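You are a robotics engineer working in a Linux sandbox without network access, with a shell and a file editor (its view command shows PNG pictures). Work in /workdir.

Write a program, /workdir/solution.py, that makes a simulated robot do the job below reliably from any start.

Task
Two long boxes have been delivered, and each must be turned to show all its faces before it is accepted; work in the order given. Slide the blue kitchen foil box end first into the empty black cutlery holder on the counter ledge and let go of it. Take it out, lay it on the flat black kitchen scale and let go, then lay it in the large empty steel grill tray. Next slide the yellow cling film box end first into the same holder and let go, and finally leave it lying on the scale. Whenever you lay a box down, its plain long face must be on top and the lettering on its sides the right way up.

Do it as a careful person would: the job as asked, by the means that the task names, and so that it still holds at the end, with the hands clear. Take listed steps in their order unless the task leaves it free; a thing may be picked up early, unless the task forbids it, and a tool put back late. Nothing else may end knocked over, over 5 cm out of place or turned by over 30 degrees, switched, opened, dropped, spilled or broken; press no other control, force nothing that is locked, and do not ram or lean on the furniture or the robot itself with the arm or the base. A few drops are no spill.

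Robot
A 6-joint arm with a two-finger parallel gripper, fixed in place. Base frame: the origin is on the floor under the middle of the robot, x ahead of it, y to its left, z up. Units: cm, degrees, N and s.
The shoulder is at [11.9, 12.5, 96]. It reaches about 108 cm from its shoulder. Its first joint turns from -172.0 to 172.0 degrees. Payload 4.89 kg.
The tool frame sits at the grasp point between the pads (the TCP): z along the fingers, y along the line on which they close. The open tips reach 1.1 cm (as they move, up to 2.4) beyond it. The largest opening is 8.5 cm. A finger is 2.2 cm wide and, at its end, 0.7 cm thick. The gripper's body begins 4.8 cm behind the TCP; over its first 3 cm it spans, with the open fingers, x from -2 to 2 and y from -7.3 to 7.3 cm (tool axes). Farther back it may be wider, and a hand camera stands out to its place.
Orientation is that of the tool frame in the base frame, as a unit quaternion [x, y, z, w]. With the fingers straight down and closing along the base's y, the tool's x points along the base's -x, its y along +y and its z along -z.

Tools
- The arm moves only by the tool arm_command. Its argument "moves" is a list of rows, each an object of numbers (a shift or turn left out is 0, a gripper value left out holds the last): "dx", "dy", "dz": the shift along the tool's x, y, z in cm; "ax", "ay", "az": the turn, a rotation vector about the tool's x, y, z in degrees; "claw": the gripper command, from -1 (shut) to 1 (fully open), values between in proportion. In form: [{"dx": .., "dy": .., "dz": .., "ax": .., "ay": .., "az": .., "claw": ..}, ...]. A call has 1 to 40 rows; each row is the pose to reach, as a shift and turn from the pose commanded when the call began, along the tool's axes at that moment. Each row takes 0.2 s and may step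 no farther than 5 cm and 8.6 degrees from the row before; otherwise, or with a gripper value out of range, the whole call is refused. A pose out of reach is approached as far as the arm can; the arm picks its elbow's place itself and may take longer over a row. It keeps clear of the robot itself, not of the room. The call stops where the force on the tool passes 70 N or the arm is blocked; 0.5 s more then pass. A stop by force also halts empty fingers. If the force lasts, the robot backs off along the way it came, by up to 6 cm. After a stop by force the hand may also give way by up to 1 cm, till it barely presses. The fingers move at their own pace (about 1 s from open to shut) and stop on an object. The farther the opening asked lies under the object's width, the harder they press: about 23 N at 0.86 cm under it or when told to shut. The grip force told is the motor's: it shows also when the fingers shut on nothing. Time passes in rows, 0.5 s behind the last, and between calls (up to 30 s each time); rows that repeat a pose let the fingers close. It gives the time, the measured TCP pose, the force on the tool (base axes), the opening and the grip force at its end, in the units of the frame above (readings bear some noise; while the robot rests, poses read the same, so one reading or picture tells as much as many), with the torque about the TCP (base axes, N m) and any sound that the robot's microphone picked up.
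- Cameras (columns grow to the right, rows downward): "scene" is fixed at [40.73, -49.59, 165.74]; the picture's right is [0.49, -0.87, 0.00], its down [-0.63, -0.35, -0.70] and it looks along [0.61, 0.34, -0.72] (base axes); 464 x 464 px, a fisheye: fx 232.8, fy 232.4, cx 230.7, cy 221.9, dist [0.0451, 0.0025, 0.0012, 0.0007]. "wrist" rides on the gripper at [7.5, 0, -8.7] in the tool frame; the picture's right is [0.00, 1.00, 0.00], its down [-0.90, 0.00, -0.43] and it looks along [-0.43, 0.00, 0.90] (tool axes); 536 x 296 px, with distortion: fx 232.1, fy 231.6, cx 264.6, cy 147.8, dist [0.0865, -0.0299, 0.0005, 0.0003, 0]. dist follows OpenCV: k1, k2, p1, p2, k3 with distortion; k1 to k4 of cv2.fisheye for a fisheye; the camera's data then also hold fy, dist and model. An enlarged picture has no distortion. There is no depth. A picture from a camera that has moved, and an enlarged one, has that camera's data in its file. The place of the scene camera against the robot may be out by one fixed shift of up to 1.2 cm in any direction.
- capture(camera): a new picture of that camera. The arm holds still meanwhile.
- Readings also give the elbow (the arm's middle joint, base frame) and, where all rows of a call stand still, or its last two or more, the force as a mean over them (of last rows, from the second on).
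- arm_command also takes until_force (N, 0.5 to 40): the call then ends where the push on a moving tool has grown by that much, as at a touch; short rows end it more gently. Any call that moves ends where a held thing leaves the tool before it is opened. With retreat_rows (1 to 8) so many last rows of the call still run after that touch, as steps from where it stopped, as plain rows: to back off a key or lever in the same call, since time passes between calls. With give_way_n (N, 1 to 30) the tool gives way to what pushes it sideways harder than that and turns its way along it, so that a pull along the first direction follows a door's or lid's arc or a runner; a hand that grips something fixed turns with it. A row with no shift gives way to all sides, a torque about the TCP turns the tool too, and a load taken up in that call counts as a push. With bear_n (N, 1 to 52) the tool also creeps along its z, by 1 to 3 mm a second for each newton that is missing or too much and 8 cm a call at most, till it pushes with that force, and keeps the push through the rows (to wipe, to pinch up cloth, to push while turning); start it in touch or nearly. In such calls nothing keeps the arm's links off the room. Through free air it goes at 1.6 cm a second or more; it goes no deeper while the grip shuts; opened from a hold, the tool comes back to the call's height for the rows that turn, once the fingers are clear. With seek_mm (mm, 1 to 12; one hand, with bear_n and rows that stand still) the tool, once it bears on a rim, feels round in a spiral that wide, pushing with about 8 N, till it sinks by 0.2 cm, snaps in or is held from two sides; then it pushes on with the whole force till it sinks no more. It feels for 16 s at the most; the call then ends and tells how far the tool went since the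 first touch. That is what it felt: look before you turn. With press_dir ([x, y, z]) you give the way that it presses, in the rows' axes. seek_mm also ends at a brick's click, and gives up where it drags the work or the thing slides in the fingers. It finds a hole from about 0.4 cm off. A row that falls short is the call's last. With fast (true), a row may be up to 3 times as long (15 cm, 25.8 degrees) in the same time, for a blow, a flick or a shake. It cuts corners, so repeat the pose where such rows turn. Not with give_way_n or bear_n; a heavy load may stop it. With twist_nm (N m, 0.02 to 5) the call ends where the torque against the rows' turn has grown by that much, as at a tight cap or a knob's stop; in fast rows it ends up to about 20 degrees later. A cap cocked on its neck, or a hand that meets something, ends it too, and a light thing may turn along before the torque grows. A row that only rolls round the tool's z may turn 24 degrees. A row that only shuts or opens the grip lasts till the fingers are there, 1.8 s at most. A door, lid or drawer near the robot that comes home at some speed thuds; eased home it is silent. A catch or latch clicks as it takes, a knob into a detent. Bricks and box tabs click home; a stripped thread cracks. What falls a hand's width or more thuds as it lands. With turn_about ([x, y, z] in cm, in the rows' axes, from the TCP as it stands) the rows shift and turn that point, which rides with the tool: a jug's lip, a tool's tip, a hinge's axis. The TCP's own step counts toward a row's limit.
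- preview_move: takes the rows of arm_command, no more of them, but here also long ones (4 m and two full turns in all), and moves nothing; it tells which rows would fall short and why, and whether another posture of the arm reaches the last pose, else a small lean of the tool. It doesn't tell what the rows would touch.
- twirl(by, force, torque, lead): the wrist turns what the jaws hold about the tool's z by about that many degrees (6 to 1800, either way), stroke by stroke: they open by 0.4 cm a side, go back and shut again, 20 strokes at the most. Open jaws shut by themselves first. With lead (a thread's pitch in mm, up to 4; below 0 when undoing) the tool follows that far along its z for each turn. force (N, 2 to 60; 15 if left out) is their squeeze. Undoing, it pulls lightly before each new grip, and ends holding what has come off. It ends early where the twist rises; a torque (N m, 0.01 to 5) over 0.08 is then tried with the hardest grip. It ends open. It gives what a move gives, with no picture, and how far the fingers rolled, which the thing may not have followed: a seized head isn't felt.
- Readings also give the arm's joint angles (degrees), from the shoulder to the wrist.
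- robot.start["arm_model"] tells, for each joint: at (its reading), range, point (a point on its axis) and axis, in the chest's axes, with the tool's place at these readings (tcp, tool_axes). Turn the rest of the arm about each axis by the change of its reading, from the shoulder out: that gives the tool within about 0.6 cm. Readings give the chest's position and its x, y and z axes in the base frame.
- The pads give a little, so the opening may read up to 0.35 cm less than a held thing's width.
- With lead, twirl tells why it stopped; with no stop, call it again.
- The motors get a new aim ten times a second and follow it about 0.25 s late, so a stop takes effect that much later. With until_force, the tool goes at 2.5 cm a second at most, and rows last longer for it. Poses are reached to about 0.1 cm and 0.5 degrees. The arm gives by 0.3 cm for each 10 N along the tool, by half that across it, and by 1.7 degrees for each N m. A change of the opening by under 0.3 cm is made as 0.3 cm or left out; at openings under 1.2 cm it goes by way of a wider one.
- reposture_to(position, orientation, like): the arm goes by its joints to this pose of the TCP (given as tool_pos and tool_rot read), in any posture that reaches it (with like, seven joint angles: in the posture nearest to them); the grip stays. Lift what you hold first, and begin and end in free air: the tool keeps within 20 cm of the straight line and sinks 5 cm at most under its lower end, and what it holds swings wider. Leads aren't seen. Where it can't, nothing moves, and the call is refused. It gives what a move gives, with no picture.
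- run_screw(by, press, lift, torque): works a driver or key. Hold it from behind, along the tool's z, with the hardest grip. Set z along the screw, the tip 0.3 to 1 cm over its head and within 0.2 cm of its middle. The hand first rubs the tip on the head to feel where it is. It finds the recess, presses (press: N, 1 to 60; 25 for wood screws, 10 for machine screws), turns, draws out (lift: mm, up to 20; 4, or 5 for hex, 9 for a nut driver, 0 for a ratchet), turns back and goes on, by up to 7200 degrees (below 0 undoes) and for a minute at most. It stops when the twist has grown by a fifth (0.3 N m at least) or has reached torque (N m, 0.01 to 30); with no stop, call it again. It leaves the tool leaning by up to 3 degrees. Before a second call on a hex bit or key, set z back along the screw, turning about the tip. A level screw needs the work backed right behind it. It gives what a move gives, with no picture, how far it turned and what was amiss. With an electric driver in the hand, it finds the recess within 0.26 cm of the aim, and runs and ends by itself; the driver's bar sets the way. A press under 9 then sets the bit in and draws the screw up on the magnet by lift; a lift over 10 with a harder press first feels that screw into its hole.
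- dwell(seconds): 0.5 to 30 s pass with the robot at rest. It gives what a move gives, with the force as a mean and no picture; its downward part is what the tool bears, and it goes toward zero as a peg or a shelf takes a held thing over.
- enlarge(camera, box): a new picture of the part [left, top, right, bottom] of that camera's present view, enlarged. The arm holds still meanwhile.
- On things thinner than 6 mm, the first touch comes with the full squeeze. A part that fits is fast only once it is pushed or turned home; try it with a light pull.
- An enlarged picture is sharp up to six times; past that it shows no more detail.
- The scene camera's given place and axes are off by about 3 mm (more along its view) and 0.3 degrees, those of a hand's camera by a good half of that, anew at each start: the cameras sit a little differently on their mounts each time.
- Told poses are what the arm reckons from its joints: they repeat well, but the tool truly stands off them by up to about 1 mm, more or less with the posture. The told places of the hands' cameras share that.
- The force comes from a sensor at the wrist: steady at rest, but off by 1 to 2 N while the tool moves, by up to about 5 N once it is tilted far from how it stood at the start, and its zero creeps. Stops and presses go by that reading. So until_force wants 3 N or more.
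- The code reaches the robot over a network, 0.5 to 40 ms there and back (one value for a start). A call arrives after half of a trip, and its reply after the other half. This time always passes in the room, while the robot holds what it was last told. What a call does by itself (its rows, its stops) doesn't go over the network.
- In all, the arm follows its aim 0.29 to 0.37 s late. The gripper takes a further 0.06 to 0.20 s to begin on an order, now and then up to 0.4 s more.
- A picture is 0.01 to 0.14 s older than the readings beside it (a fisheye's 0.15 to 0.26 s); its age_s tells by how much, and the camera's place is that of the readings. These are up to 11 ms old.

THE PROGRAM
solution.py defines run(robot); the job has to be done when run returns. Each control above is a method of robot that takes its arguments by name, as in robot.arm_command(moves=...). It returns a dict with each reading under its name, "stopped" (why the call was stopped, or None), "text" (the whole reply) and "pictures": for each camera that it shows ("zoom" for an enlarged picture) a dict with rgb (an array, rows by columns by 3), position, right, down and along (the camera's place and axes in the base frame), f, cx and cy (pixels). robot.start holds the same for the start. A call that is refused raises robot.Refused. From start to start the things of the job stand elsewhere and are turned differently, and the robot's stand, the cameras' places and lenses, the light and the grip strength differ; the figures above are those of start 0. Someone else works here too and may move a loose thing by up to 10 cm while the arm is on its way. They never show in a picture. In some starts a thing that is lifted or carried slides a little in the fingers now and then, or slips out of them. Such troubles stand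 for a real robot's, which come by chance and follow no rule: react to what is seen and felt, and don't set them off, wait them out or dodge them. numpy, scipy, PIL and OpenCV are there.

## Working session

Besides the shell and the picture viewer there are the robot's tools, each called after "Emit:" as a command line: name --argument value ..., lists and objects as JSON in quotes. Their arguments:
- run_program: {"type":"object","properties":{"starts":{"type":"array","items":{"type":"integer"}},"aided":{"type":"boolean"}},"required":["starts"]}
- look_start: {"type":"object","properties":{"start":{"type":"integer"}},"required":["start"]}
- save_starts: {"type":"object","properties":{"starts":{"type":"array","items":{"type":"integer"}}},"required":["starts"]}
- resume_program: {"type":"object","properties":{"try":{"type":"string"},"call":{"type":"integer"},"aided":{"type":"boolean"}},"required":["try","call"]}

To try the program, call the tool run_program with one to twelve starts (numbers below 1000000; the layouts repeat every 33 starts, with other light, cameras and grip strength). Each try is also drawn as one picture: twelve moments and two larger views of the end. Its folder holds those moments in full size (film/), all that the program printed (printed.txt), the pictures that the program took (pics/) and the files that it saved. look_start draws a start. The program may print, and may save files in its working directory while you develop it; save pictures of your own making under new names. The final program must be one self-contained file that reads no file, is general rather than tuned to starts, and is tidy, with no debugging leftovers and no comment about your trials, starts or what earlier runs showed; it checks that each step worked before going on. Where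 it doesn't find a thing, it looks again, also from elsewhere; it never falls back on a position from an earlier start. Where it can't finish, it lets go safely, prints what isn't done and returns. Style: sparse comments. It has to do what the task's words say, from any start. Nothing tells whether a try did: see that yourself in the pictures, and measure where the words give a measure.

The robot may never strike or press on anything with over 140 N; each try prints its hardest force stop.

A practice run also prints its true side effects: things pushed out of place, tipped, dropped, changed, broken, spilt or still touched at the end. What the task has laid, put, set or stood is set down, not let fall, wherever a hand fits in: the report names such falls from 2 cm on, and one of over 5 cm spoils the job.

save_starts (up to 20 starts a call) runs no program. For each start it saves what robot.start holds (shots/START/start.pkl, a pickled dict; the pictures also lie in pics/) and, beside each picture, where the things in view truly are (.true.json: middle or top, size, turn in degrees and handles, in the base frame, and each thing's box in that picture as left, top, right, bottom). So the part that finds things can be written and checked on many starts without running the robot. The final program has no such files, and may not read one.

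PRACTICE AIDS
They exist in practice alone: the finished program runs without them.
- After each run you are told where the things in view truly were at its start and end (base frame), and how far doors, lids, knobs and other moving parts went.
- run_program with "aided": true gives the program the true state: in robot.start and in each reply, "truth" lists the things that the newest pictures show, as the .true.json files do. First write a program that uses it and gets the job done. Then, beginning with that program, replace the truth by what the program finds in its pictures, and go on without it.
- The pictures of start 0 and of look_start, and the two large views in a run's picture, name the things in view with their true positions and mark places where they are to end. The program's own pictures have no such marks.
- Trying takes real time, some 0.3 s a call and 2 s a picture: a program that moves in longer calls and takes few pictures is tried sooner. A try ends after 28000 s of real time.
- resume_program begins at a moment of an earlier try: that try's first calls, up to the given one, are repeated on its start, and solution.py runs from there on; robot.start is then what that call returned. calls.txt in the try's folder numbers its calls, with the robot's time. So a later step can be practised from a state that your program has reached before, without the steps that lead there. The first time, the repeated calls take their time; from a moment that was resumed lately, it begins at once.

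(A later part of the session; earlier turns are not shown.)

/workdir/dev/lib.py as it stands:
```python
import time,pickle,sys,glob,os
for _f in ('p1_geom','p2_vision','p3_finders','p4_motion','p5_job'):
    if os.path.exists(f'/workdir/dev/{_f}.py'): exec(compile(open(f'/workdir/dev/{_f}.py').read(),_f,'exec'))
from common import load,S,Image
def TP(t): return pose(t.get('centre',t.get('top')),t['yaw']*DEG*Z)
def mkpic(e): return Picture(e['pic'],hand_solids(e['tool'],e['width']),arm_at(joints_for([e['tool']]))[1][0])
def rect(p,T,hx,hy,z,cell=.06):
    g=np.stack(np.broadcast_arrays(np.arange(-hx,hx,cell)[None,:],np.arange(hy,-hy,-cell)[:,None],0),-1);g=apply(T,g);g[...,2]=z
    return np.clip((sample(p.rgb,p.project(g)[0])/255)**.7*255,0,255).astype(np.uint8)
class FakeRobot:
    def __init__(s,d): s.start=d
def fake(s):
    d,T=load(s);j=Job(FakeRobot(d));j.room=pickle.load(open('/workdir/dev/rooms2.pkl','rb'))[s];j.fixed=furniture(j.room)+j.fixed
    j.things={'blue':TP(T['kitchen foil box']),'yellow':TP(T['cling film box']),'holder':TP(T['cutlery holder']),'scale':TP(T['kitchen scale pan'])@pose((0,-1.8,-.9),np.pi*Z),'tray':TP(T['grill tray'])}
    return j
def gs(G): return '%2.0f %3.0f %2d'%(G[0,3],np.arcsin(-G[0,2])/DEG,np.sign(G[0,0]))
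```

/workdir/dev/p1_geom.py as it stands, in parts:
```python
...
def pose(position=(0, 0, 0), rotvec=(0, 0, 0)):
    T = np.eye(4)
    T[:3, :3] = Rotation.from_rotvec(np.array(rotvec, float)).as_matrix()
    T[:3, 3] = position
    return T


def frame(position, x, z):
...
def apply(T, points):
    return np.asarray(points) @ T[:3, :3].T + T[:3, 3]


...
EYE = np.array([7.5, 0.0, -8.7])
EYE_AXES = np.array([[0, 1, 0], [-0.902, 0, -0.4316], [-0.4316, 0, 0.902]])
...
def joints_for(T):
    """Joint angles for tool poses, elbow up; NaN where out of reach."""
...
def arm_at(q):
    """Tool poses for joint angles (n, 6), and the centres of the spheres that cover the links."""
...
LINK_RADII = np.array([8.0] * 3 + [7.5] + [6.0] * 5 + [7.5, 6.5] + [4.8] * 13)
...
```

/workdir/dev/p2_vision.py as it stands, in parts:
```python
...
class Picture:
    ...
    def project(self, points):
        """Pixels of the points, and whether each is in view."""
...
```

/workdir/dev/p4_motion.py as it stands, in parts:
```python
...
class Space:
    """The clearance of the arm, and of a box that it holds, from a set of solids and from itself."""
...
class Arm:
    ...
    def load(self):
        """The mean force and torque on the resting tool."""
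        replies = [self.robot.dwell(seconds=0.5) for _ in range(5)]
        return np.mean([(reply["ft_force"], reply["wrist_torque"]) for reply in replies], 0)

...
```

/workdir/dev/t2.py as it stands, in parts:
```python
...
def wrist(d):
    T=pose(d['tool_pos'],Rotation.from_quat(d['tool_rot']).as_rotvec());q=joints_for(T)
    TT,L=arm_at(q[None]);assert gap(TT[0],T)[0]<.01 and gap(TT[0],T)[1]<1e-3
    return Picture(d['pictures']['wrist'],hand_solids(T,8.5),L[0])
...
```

Emit:
run_program --starts '[1001,1002,1003,1004,1005,1006,1007,1008,1009,1010,1011,1012]'

```text
start 1001: the program ran to its end; ended at 459 s after 219 calls; force stops 0; side effects: none; picture: runs/019_start1001/film.png
truly, at the start (base frame, cm): kitchen foil box middle [37.5, 18.7, 93.0], turned 112.0 degrees; cutlery holder middle [68.7, 30.6, 122.5], turned 100.0 degrees; kitchen scale pan top [46.2, -15.3, 91.8], turned -175.0 degrees; grill tray middle [62.2, -62.4, 91.2], turned -9.0 degrees; cling film box middle [54.8, 20.0, 93.0], turned 102.0 degrees
truly, at the end (base frame, cm): kitchen foil box middle [62.2, -62.2, 93.4], turned 18.0 degrees; cutlery holder middle [68.7, 30.6, 122.5], turned 100.0 degrees; kitchen scale pan top [46.2, -15.3, 91.8], turned -175.0 degrees; grill tray middle [62.2, -62.4, 91.2], turned -9.0 degrees; cling film box middle [45.9, -15.4, 94.8], turned 5.0 degrees; dinner plate middle [83.7, -25.4, 120.4], turned -55.0 degrees; dinner plate middle [83.6, -25.3, 119.5], turned -79.0 degrees; dinner plate middle [83.6, -25.2, 118.6], turned -137.0 degrees; dinner plate middle [83.7, -25.3, 117.6], turned -129.0 degrees; dinner plate middle [83.6, -25.3, 116.7], turned 67.0 degrees; dinner plate middle [83.6, -25.4, 115.8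], turned -26.0 degrees
truly, parts that move: kitchen scale tare button slides from 0 (shut) to 2 (open) mm: -0 at the start, -0 to -0 on the way, -0 at the end; top wrapping bench drawer slides from 0 (shut) to 352 (open) mm: 0 at the start, 0 to 0 on the way, 0 at the end; right pizza warmer door slides from 0 (shut) to 350 (open) mm: 0 at the start, 0 to 0 on the way, 0 at the end

start 1002: the program ran to its end; ended at 504 s after 239 calls; force stops 0; side effects: none; picture: runs/019_start1002/film.png
truly, at the start (base frame, cm): kitchen foil box middle [37.3, 18.0, 93.0], turned -90.0 degrees; cutlery holder middle [68.0, 28.2, 122.5], turned -83.0 degrees; kitchen scale pan top [46.1, -14.0, 91.8], turned -173.0 degrees; grill tray middle [64.0, -46.6, 91.2], turned -150.0 degrees; cling film box middle [60.8, 27.3, 93.0], turned -9.0 degrees
truly, at the end (base frame, cm): kitchen foil box middle [64.1, -46.4, 93.4], turned -177.0 degrees; grill tray middle [64.0, -46.6, 91.2], turned -150.0 degrees; cling film box middle [46.0, -14.1, 94.8], turned 7.0 degrees; dinner plate middle [84.0, -24.0, 120.4], turned -53.0 degrees; dinner plate middle [83.9, -23.9, 119.5], turned -78.0 degrees; dinner plate middle [84.0, -23.8, 118.6], turned -135.0 degrees; dinner plate middle [84.0, -23.9, 117.6], turned -127.0 degrees; dinner plate middle [84.0, -23.9, 116.7], turned 69.0 degrees; dinner plate middle [84.0, -24.0, 115.8], turned -24.0 degrees; kitchen scale middle [45.9, -12.2, 90.9], turned -173.0 degrees
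truly, parts that move: kitchen scale tare button slides from 0 (shut) to 2 (open) mm: -0 at the start, -0 to -0 on the way, -0 at the end; top wrapping bench drawer slides from 0 (shut) to 352 (open) mm: 0 at the start, 0 to 0 on the way, 0 at the end; right pizza warmer door slides from 0 (shut) to 350 (open) mm: 0 at the start, 0 to 0 on the way, 0 at the end

start 1003: the program ran to its end; ended at 535 s after 248 calls; force stops 0; side effects: none; picture: runs/019_start1003/film.png
truly, at the start (base frame, cm): kitchen foil box middle [38.2, -5.9, 93.0], turned 76.0 degrees; cutlery holder middle [78.8, 8.2, 122.5], turned 149.0 degrees; kitchen scale pan top [45.4, -40.1, 91.8], turned 175.0 degrees; grill tray middle [39.7, -78.6, 91.2], turned 8.0 degrees; cling film box middle [62.9, -3.4, 93.0], turned 117.0 degrees
truly, at the end (base frame, cm): kitchen foil box middle [39.8, -79.1, 93.4], turned -19.0 degrees; cutlery holder middle [78.8, 8.2, 122.5], turned 149.0 degrees; kitchen scale pan top [45.4, -40.1, 91.8], turned 175.0 degrees; grill tray middle [39.7, -78.6, 91.2], turned 8.0 degrees; cling film box middle [45.2, -40.4, 94.8], turned -5.0 degrees; order bar 21 key middle [10.4, -87.7, 93.8], slid to -0.0 (shut 0.0, open 0.3); order bar 22 key middle [5.2, -87.2, 93.8], slid to -0.0 (shut 0.0, open 0.3)
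truly, parts that move: order bar 21 key slides from 0 (shut) to 3 (open) mm: -0 at the start, -0 to -0 on the way, -0 at the end; order bar 22 key slides from 0 (shut) to 3 (open) mm: -0 at the start, -0 to -0 on the way, -0 at the end; order bar 23 key slides from 0 (shut) to 3 (open) mm: -0 at the start, -0 to -0 on the way, -0 at the end; kitchen scale tare button slides from 0 (shut) to 2 (open) mm: -0 at the start, -0 to -0 on the way, -0 at the end; top wrapping bench drawer slides from 0 (shut) to 352 (open) mm: 0 at the start, 0 to 0 on the way, 0 at the end; order bar 24 key slides from 0 (shut) to 3 (open) mm: -0 at the start, -0 to -0 on the way, -0 at the end; order bar undo key slides from 0 (shut) to 3 (open) mm: -0 at the start, -0 to -0 on the way, -0 at the end
blue box to the holder: the box slipped out of the fingers

start 1004: the program ran to its end; ended at 502 s after 233 calls; force stops 0; side effects: none; picture: runs/019_start1004/film.png
truly, at the start (base frame, cm): kitchen foil box middle [48.3, -10.3, 93.0], turned -107.0 degrees; cutlery holder middle [76.7, -25.0, 122.5], turned 121.0 degrees; kitchen scale pan top [35.7, -47.3, 91.8], turned 138.0 degrees; grill tray middle [10.6, -79.9, 91.2], turned -98.0 degrees; cling film box middle [66.8, -21.5, 93.0], turned 63.0 degrees
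truly, at the end (base frame, cm): kitchen foil box middle [10.8, -79.6, 93.4], turned -71.0 degrees; cutlery holder middle [76.7, -25.0, 122.5], turned 121.0 degrees; grill tray middle [10.6, -79.9, 91.2], turned -98.0 degrees; dinner plate middle [50.6, -71.9, 120.4], turned -102.0 degrees; dinner plate middle [50.6, -71.8, 119.5], turned -126.0 degrees; dinner plate middle [50.7, -71.8, 118.6], turned 177.0 degrees; dinner plate middle [50.7, -71.8, 117.6], turned -176.0 degrees; dinner plate middle [50.7, -71.8, 116.7], turned 20.0 degrees; dinner plate middle [50.6, -71.9, 115.8], turned -73.0 degrees
truly, parts that move: kitchen scale tare button slides from 0 (shut) to 2 (open) mm: -0 at the start, -0 to -0 on the way, -0 at the end; top wrapping bench drawer slides from 0 (shut) to 352 (open) mm: 0 at the start, 0 to 0 on the way, 0 at the end

start 1005: the program ran to its end; ended at 522 s after 267 calls; force stops 0; side effects: none; picture: runs/019_start1005/film.png
truly, at the start (base frame, cm): kitchen foil box middle [36.3, 13.4, 93.0], turned -83.0 degrees; cutlery holder middle [80.6, 20.7, 122.5], turned 96.0 degrees; kitchen scale pan top [46.6, -27.6, 91.8], turned -174.0 degrees; grill tray middle [60.8, -66.3, 91.2], turned 7.0 degrees; cling film box middle [53.7, 8.2, 93.0], turned 62.0 degrees
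truly, at the end (base frame, cm): kitchen foil box middle [60.9, -66.2, 93.4], turned -21.0 degrees; cutlery holder middle [80.6, 20.7, 122.5], turned 96.0 degrees; kitchen scale pan top [46.6, -27.6, 91.8], turned -174.0 degrees; grill tray middle [60.8, -66.3, 91.2], turned 7.0 degrees; cling film box middle [46.4, -27.4, 94.8], turned -174.0 degrees; kitchen scale middle [46.4, -25.8, 90.9], turned -174.0 degrees; dinner plate middle [82.9, -24.8, 119.5], turned -78.0 degrees; dinner plate middle [83.0, -24.9, 120.4], turned -54.0 degrees; dinner plate middle [83.0, -24.7, 118.6], turned -135.0 degrees; dinner plate middle [83.0, -24.8, 117.6], turned -127.0 degrees; dinner plate middle [83.0, -24.8, 116.7], turned 68.0 degrees; dinner plate middle [83.0, -24.8, 115.8], turned -25.0 degrees
truly, parts that move: kitchen scale tare button slides from 0 (shut) to 2 (open) mm: -0 at the start, -0 to -0 on the way, -0 at the end; top wrapping bench drawer slides from 0 (shut) to 352 (open) mm: 0 at the start, 0 to 0 on the way, 0 at the end

start 1006: the program ran to its end; ended at 489 s after 236 calls; force stops 0; side effects: none; picture: runs/019_start1006/film.png
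truly, at the start (base frame, cm): kitchen foil box middle [43.0, 8.1, 93.0], turned 97.0 degrees; cutlery holder middle [85.4, 14.7, 122.5], turned 97.0 degrees; kitchen scale pan top [55.2, -26.5, 91.8], turned -173.0 degrees; grill tray middle [75.2, -64.7, 91.2], turned 128.0 degrees; cling film box middle [63.8, 9.7, 93.0], turned -141.0 degrees
truly, at the end (base frame, cm): kitchen foil box middle [75.8, -65.6, 93.4], turned 155.0 degrees; cutlery holder middle [85.4, 14.7, 122.5], turned 97.0 degrees; grill tray middle [75.2, -64.7, 91.2], turned 128.0 degrees; cling film box middle [55.1, -26.6, 94.8], turned -173.0 degrees; dinner plate middle [88.4, -30.8, 116.7], turned 69.0 degrees; dinner plate middle [88.3, -30.8, 115.8], turned -24.0 degrees; kitchen scale middle [55.0, -24.7, 90.9], turned -173.0 degrees
truly, parts that move: order bar 21 key slides from 0 (shut) to 3 (open) mm: -0 at the start, -0 to -0 on the way, -0 at the end; order bar 22 key slides from 0 (shut) to 3 (open) mm: -0 at the start, -0 to -0 on the way, -0 at the end; kitchen scale tare button slides from 0 (shut) to 2 (open) mm: -0 at the start, -0 to -0 on the way, -0 at the end; top wrapping bench drawer slides from 0 (shut) to 352 (open) mm: 0 at the start, 0 to 0 on the way, 0 at the end

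start 1007: the program ran to its end; ended at 474 s after 222 calls; force stops 0; side effects: none; picture: runs/019_start1007/film.png
truly, at the start (base frame, cm): kitchen foil box middle [36.4, 6.4, 93.0], turned 89.0 degrees; cutlery holder middle [83.5, 10.3, 122.5], turned 89.0 degrees; kitchen scale pan top [44.0, -29.5, 91.8], turned 179.0 degrees; grill tray middle [60.9, -67.7, 91.2], turned -108.0 degrees; cling film box middle [56.4, 18.8, 93.0], turned 42.0 degrees
truly, at the end (base frame, cm): kitchen foil box middle [55.2, -66.0, 93.4], turned 73.0 degrees; cutlery holder middle [83.5, 10.3, 122.5], turned 89.0 degrees; grill tray middle [60.9, -67.7, 91.2], turned -108.0 degrees
truly, parts that move: kitchen scale tare button slides from 0 (shut) to 2 (open) mm: -0 at the start, -0 to -0 on the way, -0 at the end; top wrapping bench drawer slides from 0 (shut) to 352 (open) mm: 0 at the start, 0 to 0 on the way, 0 at the end; right pizza warmer door slides from 0 (shut) to 350 (open) mm: 0 at the start, 0 to 0 on the way, 0 at the end

start 1008: the program ran to its end; ended at 535 s after 261 calls; force stops 0; side effects: none; picture: runs/019_start1008/film.png
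truly, at the start (base frame, cm): kitchen foil box middle [35.5, 12.5, 93.0], turned 87.0 degrees; cutlery holder middle [69.1, 19.9, 122.5], turned 40.0 degrees; kitchen scale pan top [38.0, -23.3, 91.8], turned -179.0 degrees; grill tray middle [57.2, -61.3, 91.2], turned -173.0 degrees; cling film box middle [52.7, 10.3, 93.0], turned -126.0 degrees
truly, at the end (base frame, cm): kitchen foil box middle [57.7, -61.4, 93.4], turned -20.0 degrees; cutlery holder middle [69.1, 19.9, 122.5], turned 40.0 degrees; kitchen scale pan top [38.0, -23.3, 91.8], turned -179.0 degrees; grill tray middle [57.2, -61.3, 91.2], turned -173.0 degrees; cling film box middle [38.0, -23.4, 94.8], turned 2.0 degrees; dinner plate middle [80.9, -30.8, 120.4], turned -59.0 degrees; dinner plate middle [80.8, -30.6, 119.5], turned -83.0 degrees; dinner plate middle [80.9, -30.6, 118.6], turned -140.0 degrees; dinner plate middle [80.9, -30.6, 117.6], turned -132.0 degrees; dinner plate middle [80.9, -30.6, 116.7], turned 63.0 degrees; dinner plate middle [80.9, -30.7, 115.8], turned -30.0 degrees; kitchen scale middle [37.9, -21.5, 90.9], turned -179.0 degrees
truly, parts that move: kitchen scale tare button slides from 0 (shut) to 2 (open) mm: -0 at the start, -0 to -0 on the way, -0 at the end; top wrapping bench drawer slides from 0 (shut) to 352 (open) mm: 0 at the start, 0 to 0 on the way, 0 at the end; order bar 21 key slides from 0 (shut) to 3 (open) mm: -0 at the start, -0 to -0 on the way, -0 at the end

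start 1009: the program ran to its end; ended at 472 s after 217 calls; force stops 0; side effects: none; picture: runs/019_start1009/film.png
truly, at the start (base frame, cm): kitchen foil box middle [28.8, -28.2, 93.0], turned -128.0 degrees; cutlery holder middle [70.2, -45.1, 122.5], turned -150.0 degrees; kitchen scale pan top [21.1, -57.7, 91.8], turned 135.0 degrees; grill tray middle [0.5, -89.4, 91.2], turned 22.0 degrees; cling film box middle [50.3, -40.1, 93.0], turned -78.0 degrees
truly, at the end (base frame, cm): kitchen foil box middle [-1.8, -83.9, 93.4], turned 23.0 degrees; cutlery holder middle [70.2, -45.1, 122.5], turned -150.0 degrees; kitchen scale pan top [21.1, -57.7, 91.8], turned 135.0 degrees; grill tray middle [0.5, -89.4, 91.2], turned 22.0 degrees; cling film box middle [21.0, -57.5, 94.8], turned 135.0 degrees; kitchen scale middle [22.3, -56.4, 90.9], turned 135.0 degrees; dinner plate middle [36.6, -85.3, 115.8], turned -76.0 degrees; dinner plate middle [36.7, -85.2, 116.7], turned 17.0 degrees; dinner plate middle [36.7, -85.2, 117.6], turned -179.0 degrees; dinner plate middle [36.7, -85.2, 118.6], turned 173.0 degrees; dinner plate middle [36.6, -85.2, 119.5], turned -130.0 degrees; dinner plate middle [36.6, -85.3, 120.4], turned -105.0 degrees; dinner plate middle [54.2, -68.0, 115.8], turned -99.0 degrees; dinner plate middle [54.1, -68.0, 117.7], turned 177.0 degrees; dinner plate middle [54.2, -68.0, 116.7], turned 38.0 degrees; dinner plate middle [54.1, -68.0, 118.6], turned 178.0 degrees
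truly, parts that move: kitchen scale tare button slides from 0 (shut) to 2 (open) mm: -0 at the start, -0 to -0 on the way, -0 at the end; top wrapping bench drawer slides from 0 (shut) to 352 (open) mm: 0 at the start, 0 to 0 on the way, 0 at the end

start 1010: the program ran to its end; ended at 503 s after 238 calls; force stops 0; side effects: none; picture: runs/019_start1010/film.png
truly, at the start (base frame, cm): kitchen foil box middle [48.3, 16.4, 93.0], turned -42.0 degrees; cutlery holder middle [76.8, 26.9, 122.5], turned 154.0 degrees; kitchen scale pan top [58.8, -20.8, 91.8], turned -175.0 degrees; grill tray middle [74.4, -63.9, 91.2], turned -19.0 degrees; cling film box middle [72.5, 16.5, 93.0], turned 110.0 degrees
truly, at the end (base frame, cm): kitchen foil box middle [74.4, -64.2, 93.4], turned 9.0 degrees; cutlery holder middle [78.8, 21.0, 122.5], turned 156.0 degrees; grill tray middle [74.4, -63.9, 91.2], turned -19.0 degrees; cling film box middle [58.8, -20.9, 94.8], turned 5.0 degrees; kitchen scale middle [58.7, -19.0, 90.9], turned -175.0 degrees; dinner plate middle [89.9, -26.3, 119.5], turned -79.0 degrees; dinner plate middle [90.0, -26.4, 120.4], turned -55.0 degrees; dinner plate middle [90.0, -26.2, 118.6], turned -136.0 degrees; dinner plate middle [90.0, -26.3, 117.6], turned -128.0 degrees; dinner plate middle [90.0, -26.3, 116.7], turned 67.0 degrees; dinner plate middle [90.0, -26.3, 115.8], turned -26.0 degrees
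truly, parts that move: kitchen scale tare button slides from 0 (shut) to 2 (open) mm: -0 at the start, -0 to -0 on the way, -0 at the end; top wrapping bench drawer slides from 0 (shut) to 352 (open) mm: 0 at the start, 0 to 0 on the way, 0 at the end

start 1011: the program ran to its end; ended at 586 s after 269 calls; force stops 0; side effects: none; picture: runs/019_start1011/film.png
truly, at the start (base frame, cm): kitchen foil box middle [40.3, 8.0, 93.0], turned 91.0 degrees; cutlery holder middle [77.9, 4.9, 122.5], turned 70.0 degrees; kitchen scale pan top [45.3, -30.8, 91.8], turned 174.0 degrees; grill tray middle [38.4, -64.6, 91.2], turned -77.0 degrees; cling film box middle [64.7, -0.4, 93.0], turned -80.0 degrees
truly, at the end (base frame, cm): kitchen foil box middle [38.4, -65.0, 93.4], turned 76.0 degrees; cutlery holder middle [77.9, 4.8, 122.5], turned 70.0 degrees; grill tray middle [38.4, -64.6, 91.2], turned -77.0 degrees; cling film box middle [45.3, -31.1, 94.8], turned 174.0 degrees
truly, parts that move: kitchen scale tare button slides from 0 (shut) to 2 (open) mm: -0 at the start, -0 to -0 on the way, -0 at the end; top wrapping bench drawer slides from 0 (shut) to 352 (open) mm: 0 at the start, 0 to 0 on the way, 0 at the end; right pizza warmer door slides from 0 (shut) to 350 (open) mm: 0 at the start, 0 to 0 on the way, 0 at the end; order bar 21 key slides from 0 (shut) to 3 (open) mm: -0 at the start, -0 to -0 on the way, -0 at the end; order bar 22 key slides from 0 (shut) to 3 (open) mm: -0 at the start, -0 to -0 on the way, -0 at the end; order bar 23 key slides from 0 (shut) to 3 (open) mm: -0 at the start, -0 to -0 on the way, -0 at the end; order bar 24 key slides from 0 (shut) to 3 (open) mm: -0 at the start, -0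 to -0 on the way, -0 at the end; order bar undo key slides from 0 (shut) to 3 (open) mm: -0 at the start, -0 to -0 on the way, -0 at the end

start 1012: the program ran to its end; ended at 703 s after 346 calls; force stops 0; side effects: none; picture: runs/019_start1012/film.png
truly, at the start (base frame, cm): kitchen foil box middle [42.5, 15.8, 93.0], turned -79.0 degrees; cutlery holder middle [77.3, 17.7, 122.5], turned 85.0 degrees; kitchen scale pan top [45.7, -28.1, 91.8], turned 179.0 degrees; grill tray middle [48.1, -66.8, 91.2], turned 19.0 degrees; cling film box middle [63.2, 5.2, 93.0], turned -124.0 degrees
truly, at the end (base frame, cm): kitchen foil box middle [48.3, -66.4, 93.4], turned -134.0 degrees; cutlery holder middle [77.3, 17.7, 122.5], turned 84.0 degrees; grill tray middle [48.1, -66.8, 91.2], turned 19.0 degrees; cling film box middle [45.3, -28.2, 94.8], turned 179.0 degrees; kitchen scale middle [45.8, -26.3, 90.9], turned 179.0 degrees
truly, parts that move: kitchen scale tare button slides from 0 (shut) to 2 (open) mm: -0 at the start, -0 to -0 on the way, -0 at the end; top wrapping bench drawer slides from 0 (shut) to 352 (open) mm: 0 at the start, 0 to 0 on the way, 0 at the end; right pizza warmer door slides from 0 (shut) to 350 (open) mm: 0 at the start, 0 to 0 on the way, 0 at the end; order bar 21 key slides from 0 (shut) to 3 (open) mm: -0 at the start, -0 to -0 on the way, -0 at the end; order bar 22 key slides from 0 (shut) to 3 (open) mm: -0 at the start, -0 to -0 on the way, -0 at the end
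blue box to the holder: the blue box has moved
yellow box to the holder: the box slipped out of the fingers
```

```bash
cd /workdir; md5sum solution.py; ls runs/019_start1007/ runs/019_start1007/film | tr '\n' ' '; ls runs/019_start1007/pics | wc -l; ls runs/019_start1007/pics | tail -12; cat $(ls runs/019_start1007/pics/*.json | tail -1) | head -c 500; cat dev/sheet.py
```

```text
5013ae1a46af7e475532c890e04e02d0  solution.py
runs/019_start1007/: calls.txt film film.png pics printed.txt solution.py  runs/019_start1007/film: 00_0s.png 01_37s.png 02_60s.png 03_83s.png 04_107s.png 05_128s.png 06_165s.png 07_200s.png 08_254s.png 09_320s.png 10_380s.png 11_474s.png 144
251_wrist.json
251_wrist.png
253_wrist.json
253_wrist.png
255_wrist.json
255_wrist.png
257_wrist.json
257_wrist.png
259_wrist.json
259_wrist.png
261_wrist.json
261_wrist.png
{"position": [41.22, -47.62, 125.22], "right": [0.7166, 0.6975, -0.0023], "down": [0.5226, -0.5347, 0.6641], "along": [0.4621, -0.4771, -0.7477], "f": 232.1, "cx": 264.6, "cy": 147.8, "fy": 231.6, "dist": [0.0865, -0.0299, 0.0005, 0.0003, 0], "model": "radial", "age_s": 0.019}import sys,glob,cv2,numpy as np
out=sys.argv[1];cols=int(sys.argv[2]);w=int(sys.argv[3]);fs=sys.argv[4:]
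ims=[]
for f in fs:
    im=cv2.imread(f);im=cv2.resize(im,(w,int(w*im.shape[0]/im.shape[1])),interpolation=cv2.INTER_AREA if w<im.shape[1] else cv2.INTER_CUBIC);cv2.putText(im,f.split('/')[-1][:-4],(3,12),0,.45,(0,0,255));ims.append(im)
rows=[]
for i in range(0,len(ims),cols):
    r=ims[i:i+cols];h=max(m.shape[0] for m in r)
    r=[np.pad(m,((0,h-m.shape[0]),(0,0),(0,0))) for m in r]+[np.zeros((h,w,3),np.uint8)]*(cols-len(r));rows.append(np.hstack(r))
cv2.imwrite(out,np.vstack(rows))
```

View /workdir/runs/019_start1007/film.png

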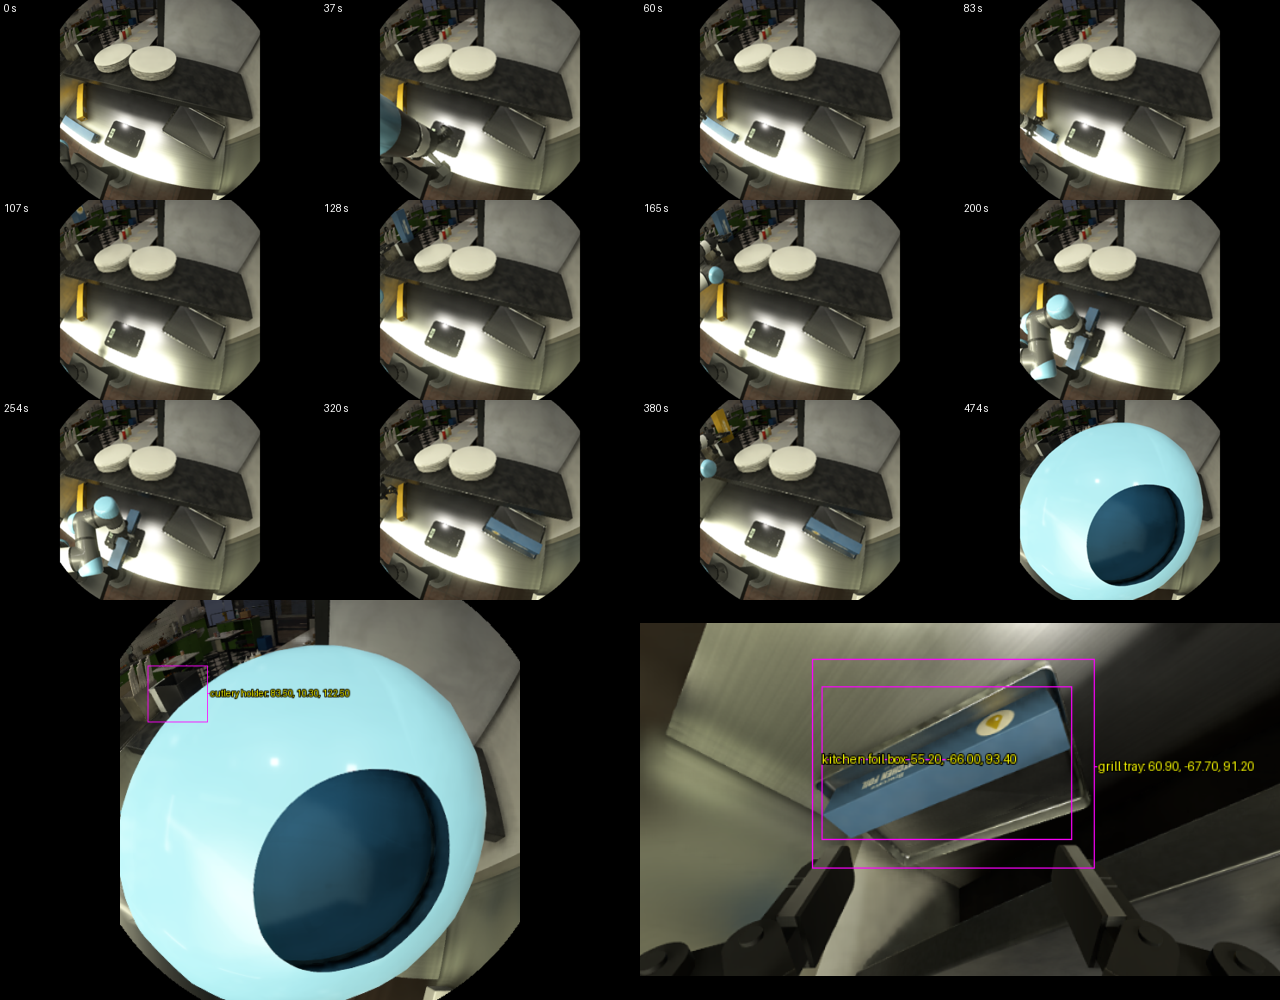

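```bash
cd /workdir/dev; cat > ends.py <<'E'
import sys,glob,json,cv2,numpy as np
ims=[]
for d in sorted(glob.glob('/workdir/runs/'+sys.argv[1]+'_*')):
    caps=[int(l.split()[0]) for l in open(d+'/calls.txt') if 'capture' in l]
    fs=sorted(glob.glob(d+'/pics/*_wrist.png'),key=lambda f:int(f.split('/')[-1].split('_')[0]))
    for f in (fs[-5],fs[-2]):
        j=json.load(open(f[:-3]+'json'));im=cv2.imread(f)
        if j['down'][2]>0: im=im[::-1,::-1]
        im=cv2.resize(im[:,70:466].copy(),(330,247),interpolation=cv2.INTER_AREA);cv2.putText(im,d.split('start')[-1],(3,14),0,.5,(0,0,255));ims.append(im)
ims+=[ims[0]*0]*(-len(ims)%4)
cv2.imwrite('a.png',np.vstack([np.hstack(ims[i:i+4]) for i in range(0,len(ims),4)]))
E
python3 ends.py 019
cat > cam.py <<'E'
from ev import *
cams={s:np.array(load(s)[0]['pictures']['scene']['position']) for s in range(33) if s!=4}
best={}
for d in sorted(glob.glob('/workdir/runs/01[678]*')):
    s=int(d.split('start')[-1])%33;D=pickle.load(open(d+'/log.pkl','rb'))
    sp=Space([(pose(cams[s]),np.zeros(3))]);q=joints_for([e['tool'] for e in D['log']]);T,links=arm_at(q)
    dl=(np.linalg.norm(links-cams[s],axis=-1)-LINK_RADII).min();dh=min((np.linalg.norm(apply(t,sp.spheres[:,:3])-cams[s],axis=1)-sp.spheres[:,3]).min() for t in T)
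    vis=[e['n'] for e in D['log'] if mkpic(e).project(cams[s][None,None])[1].all()]
    best[s]=(cams[s].round(),round(min(dl,dh),1),d[-12:],vis[:3])
for s in sorted(best,key=lambda s:best[s][1])[:14]: print(s,*best[s])
print([(s,b[2],b[3]) for s,b in best.items() if b[3]])
E
python3 cam.py
```

```text
32 [ 41. -65. 150.] -2.7 /016_start98 []
13 [  6. -50. 150.] 3.9 018_start145 []
5 [  6. -50. 150.] 4.9 /017_start71 []
20 [ 40. -49. 150.] 5.1 017_start119 []
16 [ 41. -50. 150.] 5.5 /016_start82 []
30 [  6. -65. 150.] 7.3 018_start162 []
23 [ 41.  50. 166.] 9.2 /016_start89 []
7 [ 22.  49. 150.] 9.8 /016_start73 []
8 [ 22.  49. 166.] 10.3 /016_start74 []
24 [  6. -49. 150.] 10.3 017_start123 []
3 [ 23.  49. 150.] 10.5 017_start102 []
17 [ 23.  49. 150.] 10.5 018_start116 []
12 [ 23.  50. 150.] 10.7 018_start144 []
18 [ 23.  50. 166.] 10.8 /016_start84 []
[]
```

View /workdir/dev/a.png

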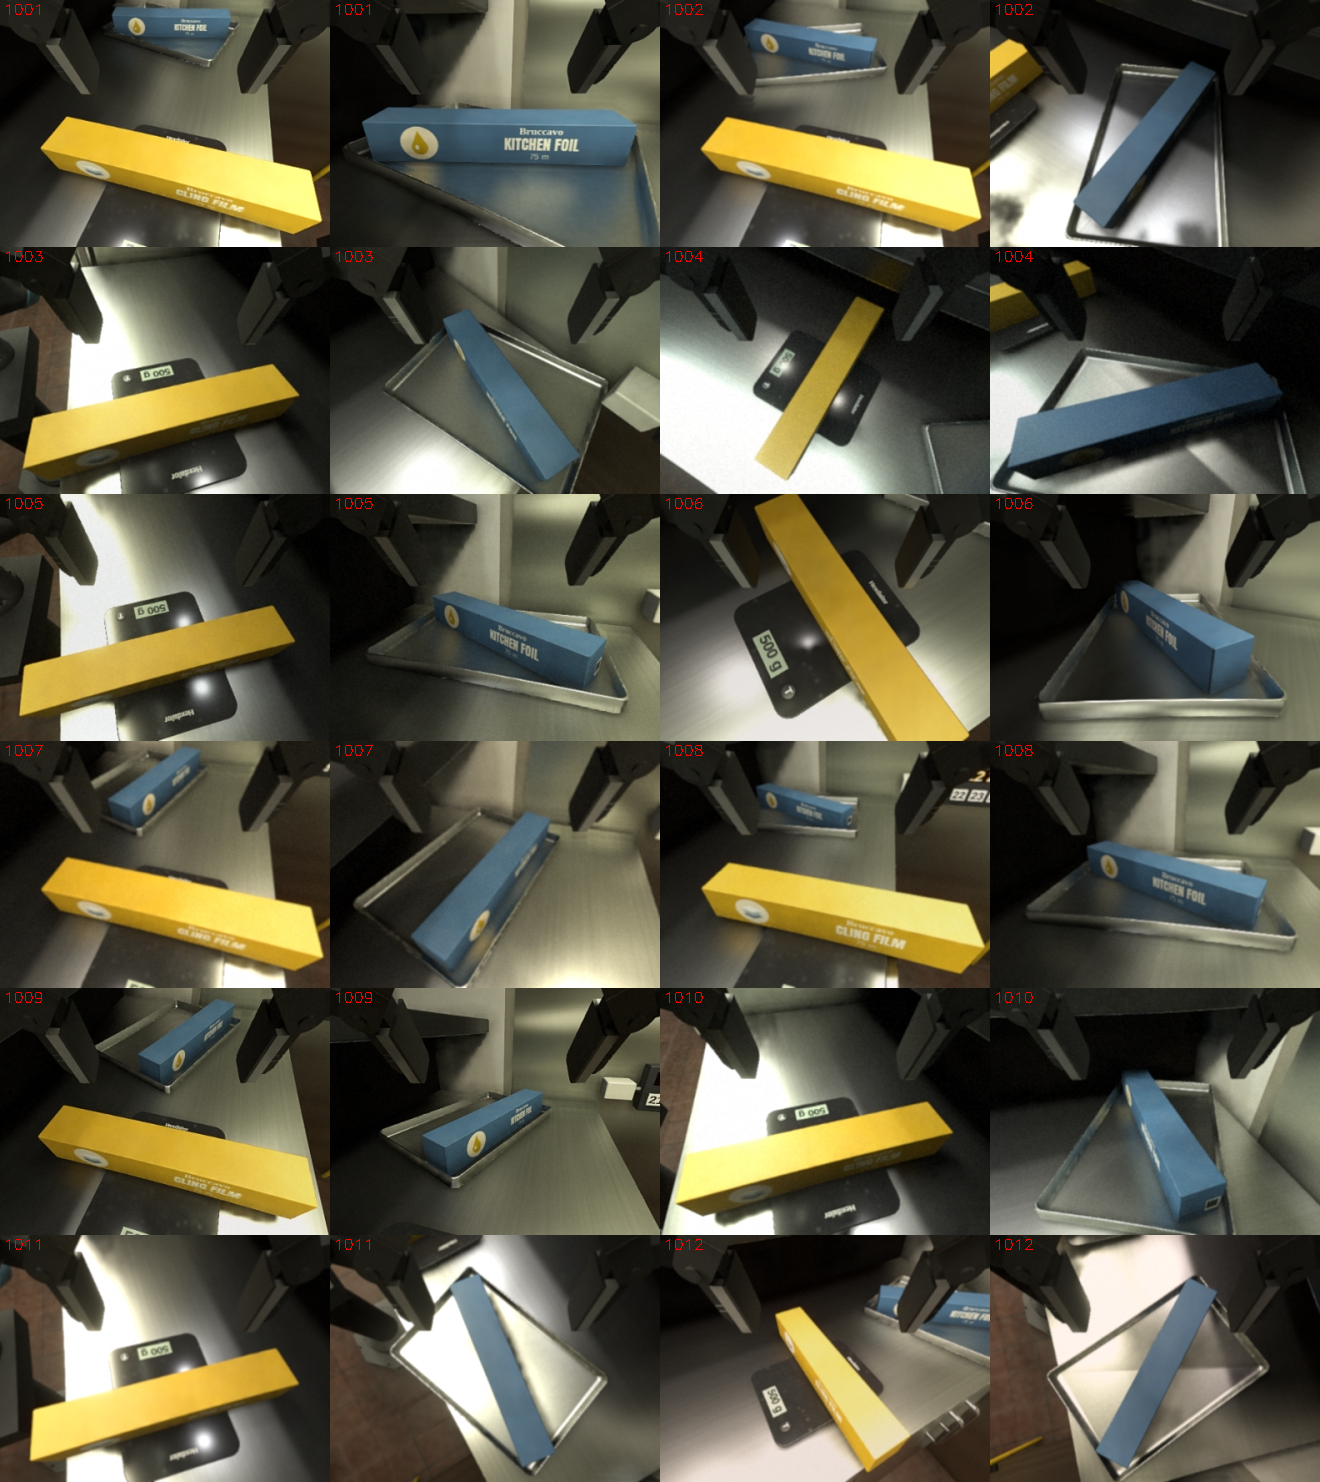

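```bash
cd /workdir/dev; cat > cam2.py <<'E'
from lib import *
import json
for d in sorted(glob.glob('/workdir/runs/01[6-9]*')):
    c=np.array(json.load(open(sorted(glob.glob(d+'/pics/*scene.json'))[0]))['position']) if glob.glob(d+'/pics/*scene.json') else None
    if c is None: continue
    Ts=[]
    for f in glob.glob(d+'/pics/*wrist.json'):
        j=json.load(open(f));A=np.c_[j['right'],j['down'],j['along']]@EYE_AXES;Ts.append(frame(j['position']-A@EYE,A[:,0],A[:,2]))
    T,links=arm_at(joints_for(Ts));g=np.nanmin(np.linalg.norm(links-c,axis=-1)-LINK_RADII)
    if g<3: print(d[-13:],c.round(),round(g,1))
E
python3 cam2.py; ls ../runs/019_start1007/pics | grep -c scene
```

```text
s/016_start85 [  5. -64. 150.] -0.0
/017_start120 [ 23. -65. 150.] 2.5
/018_start116 [ 41. -50. 150.] -0.7
/018_start138 [  5. -49. 150.] 0.7
2
```

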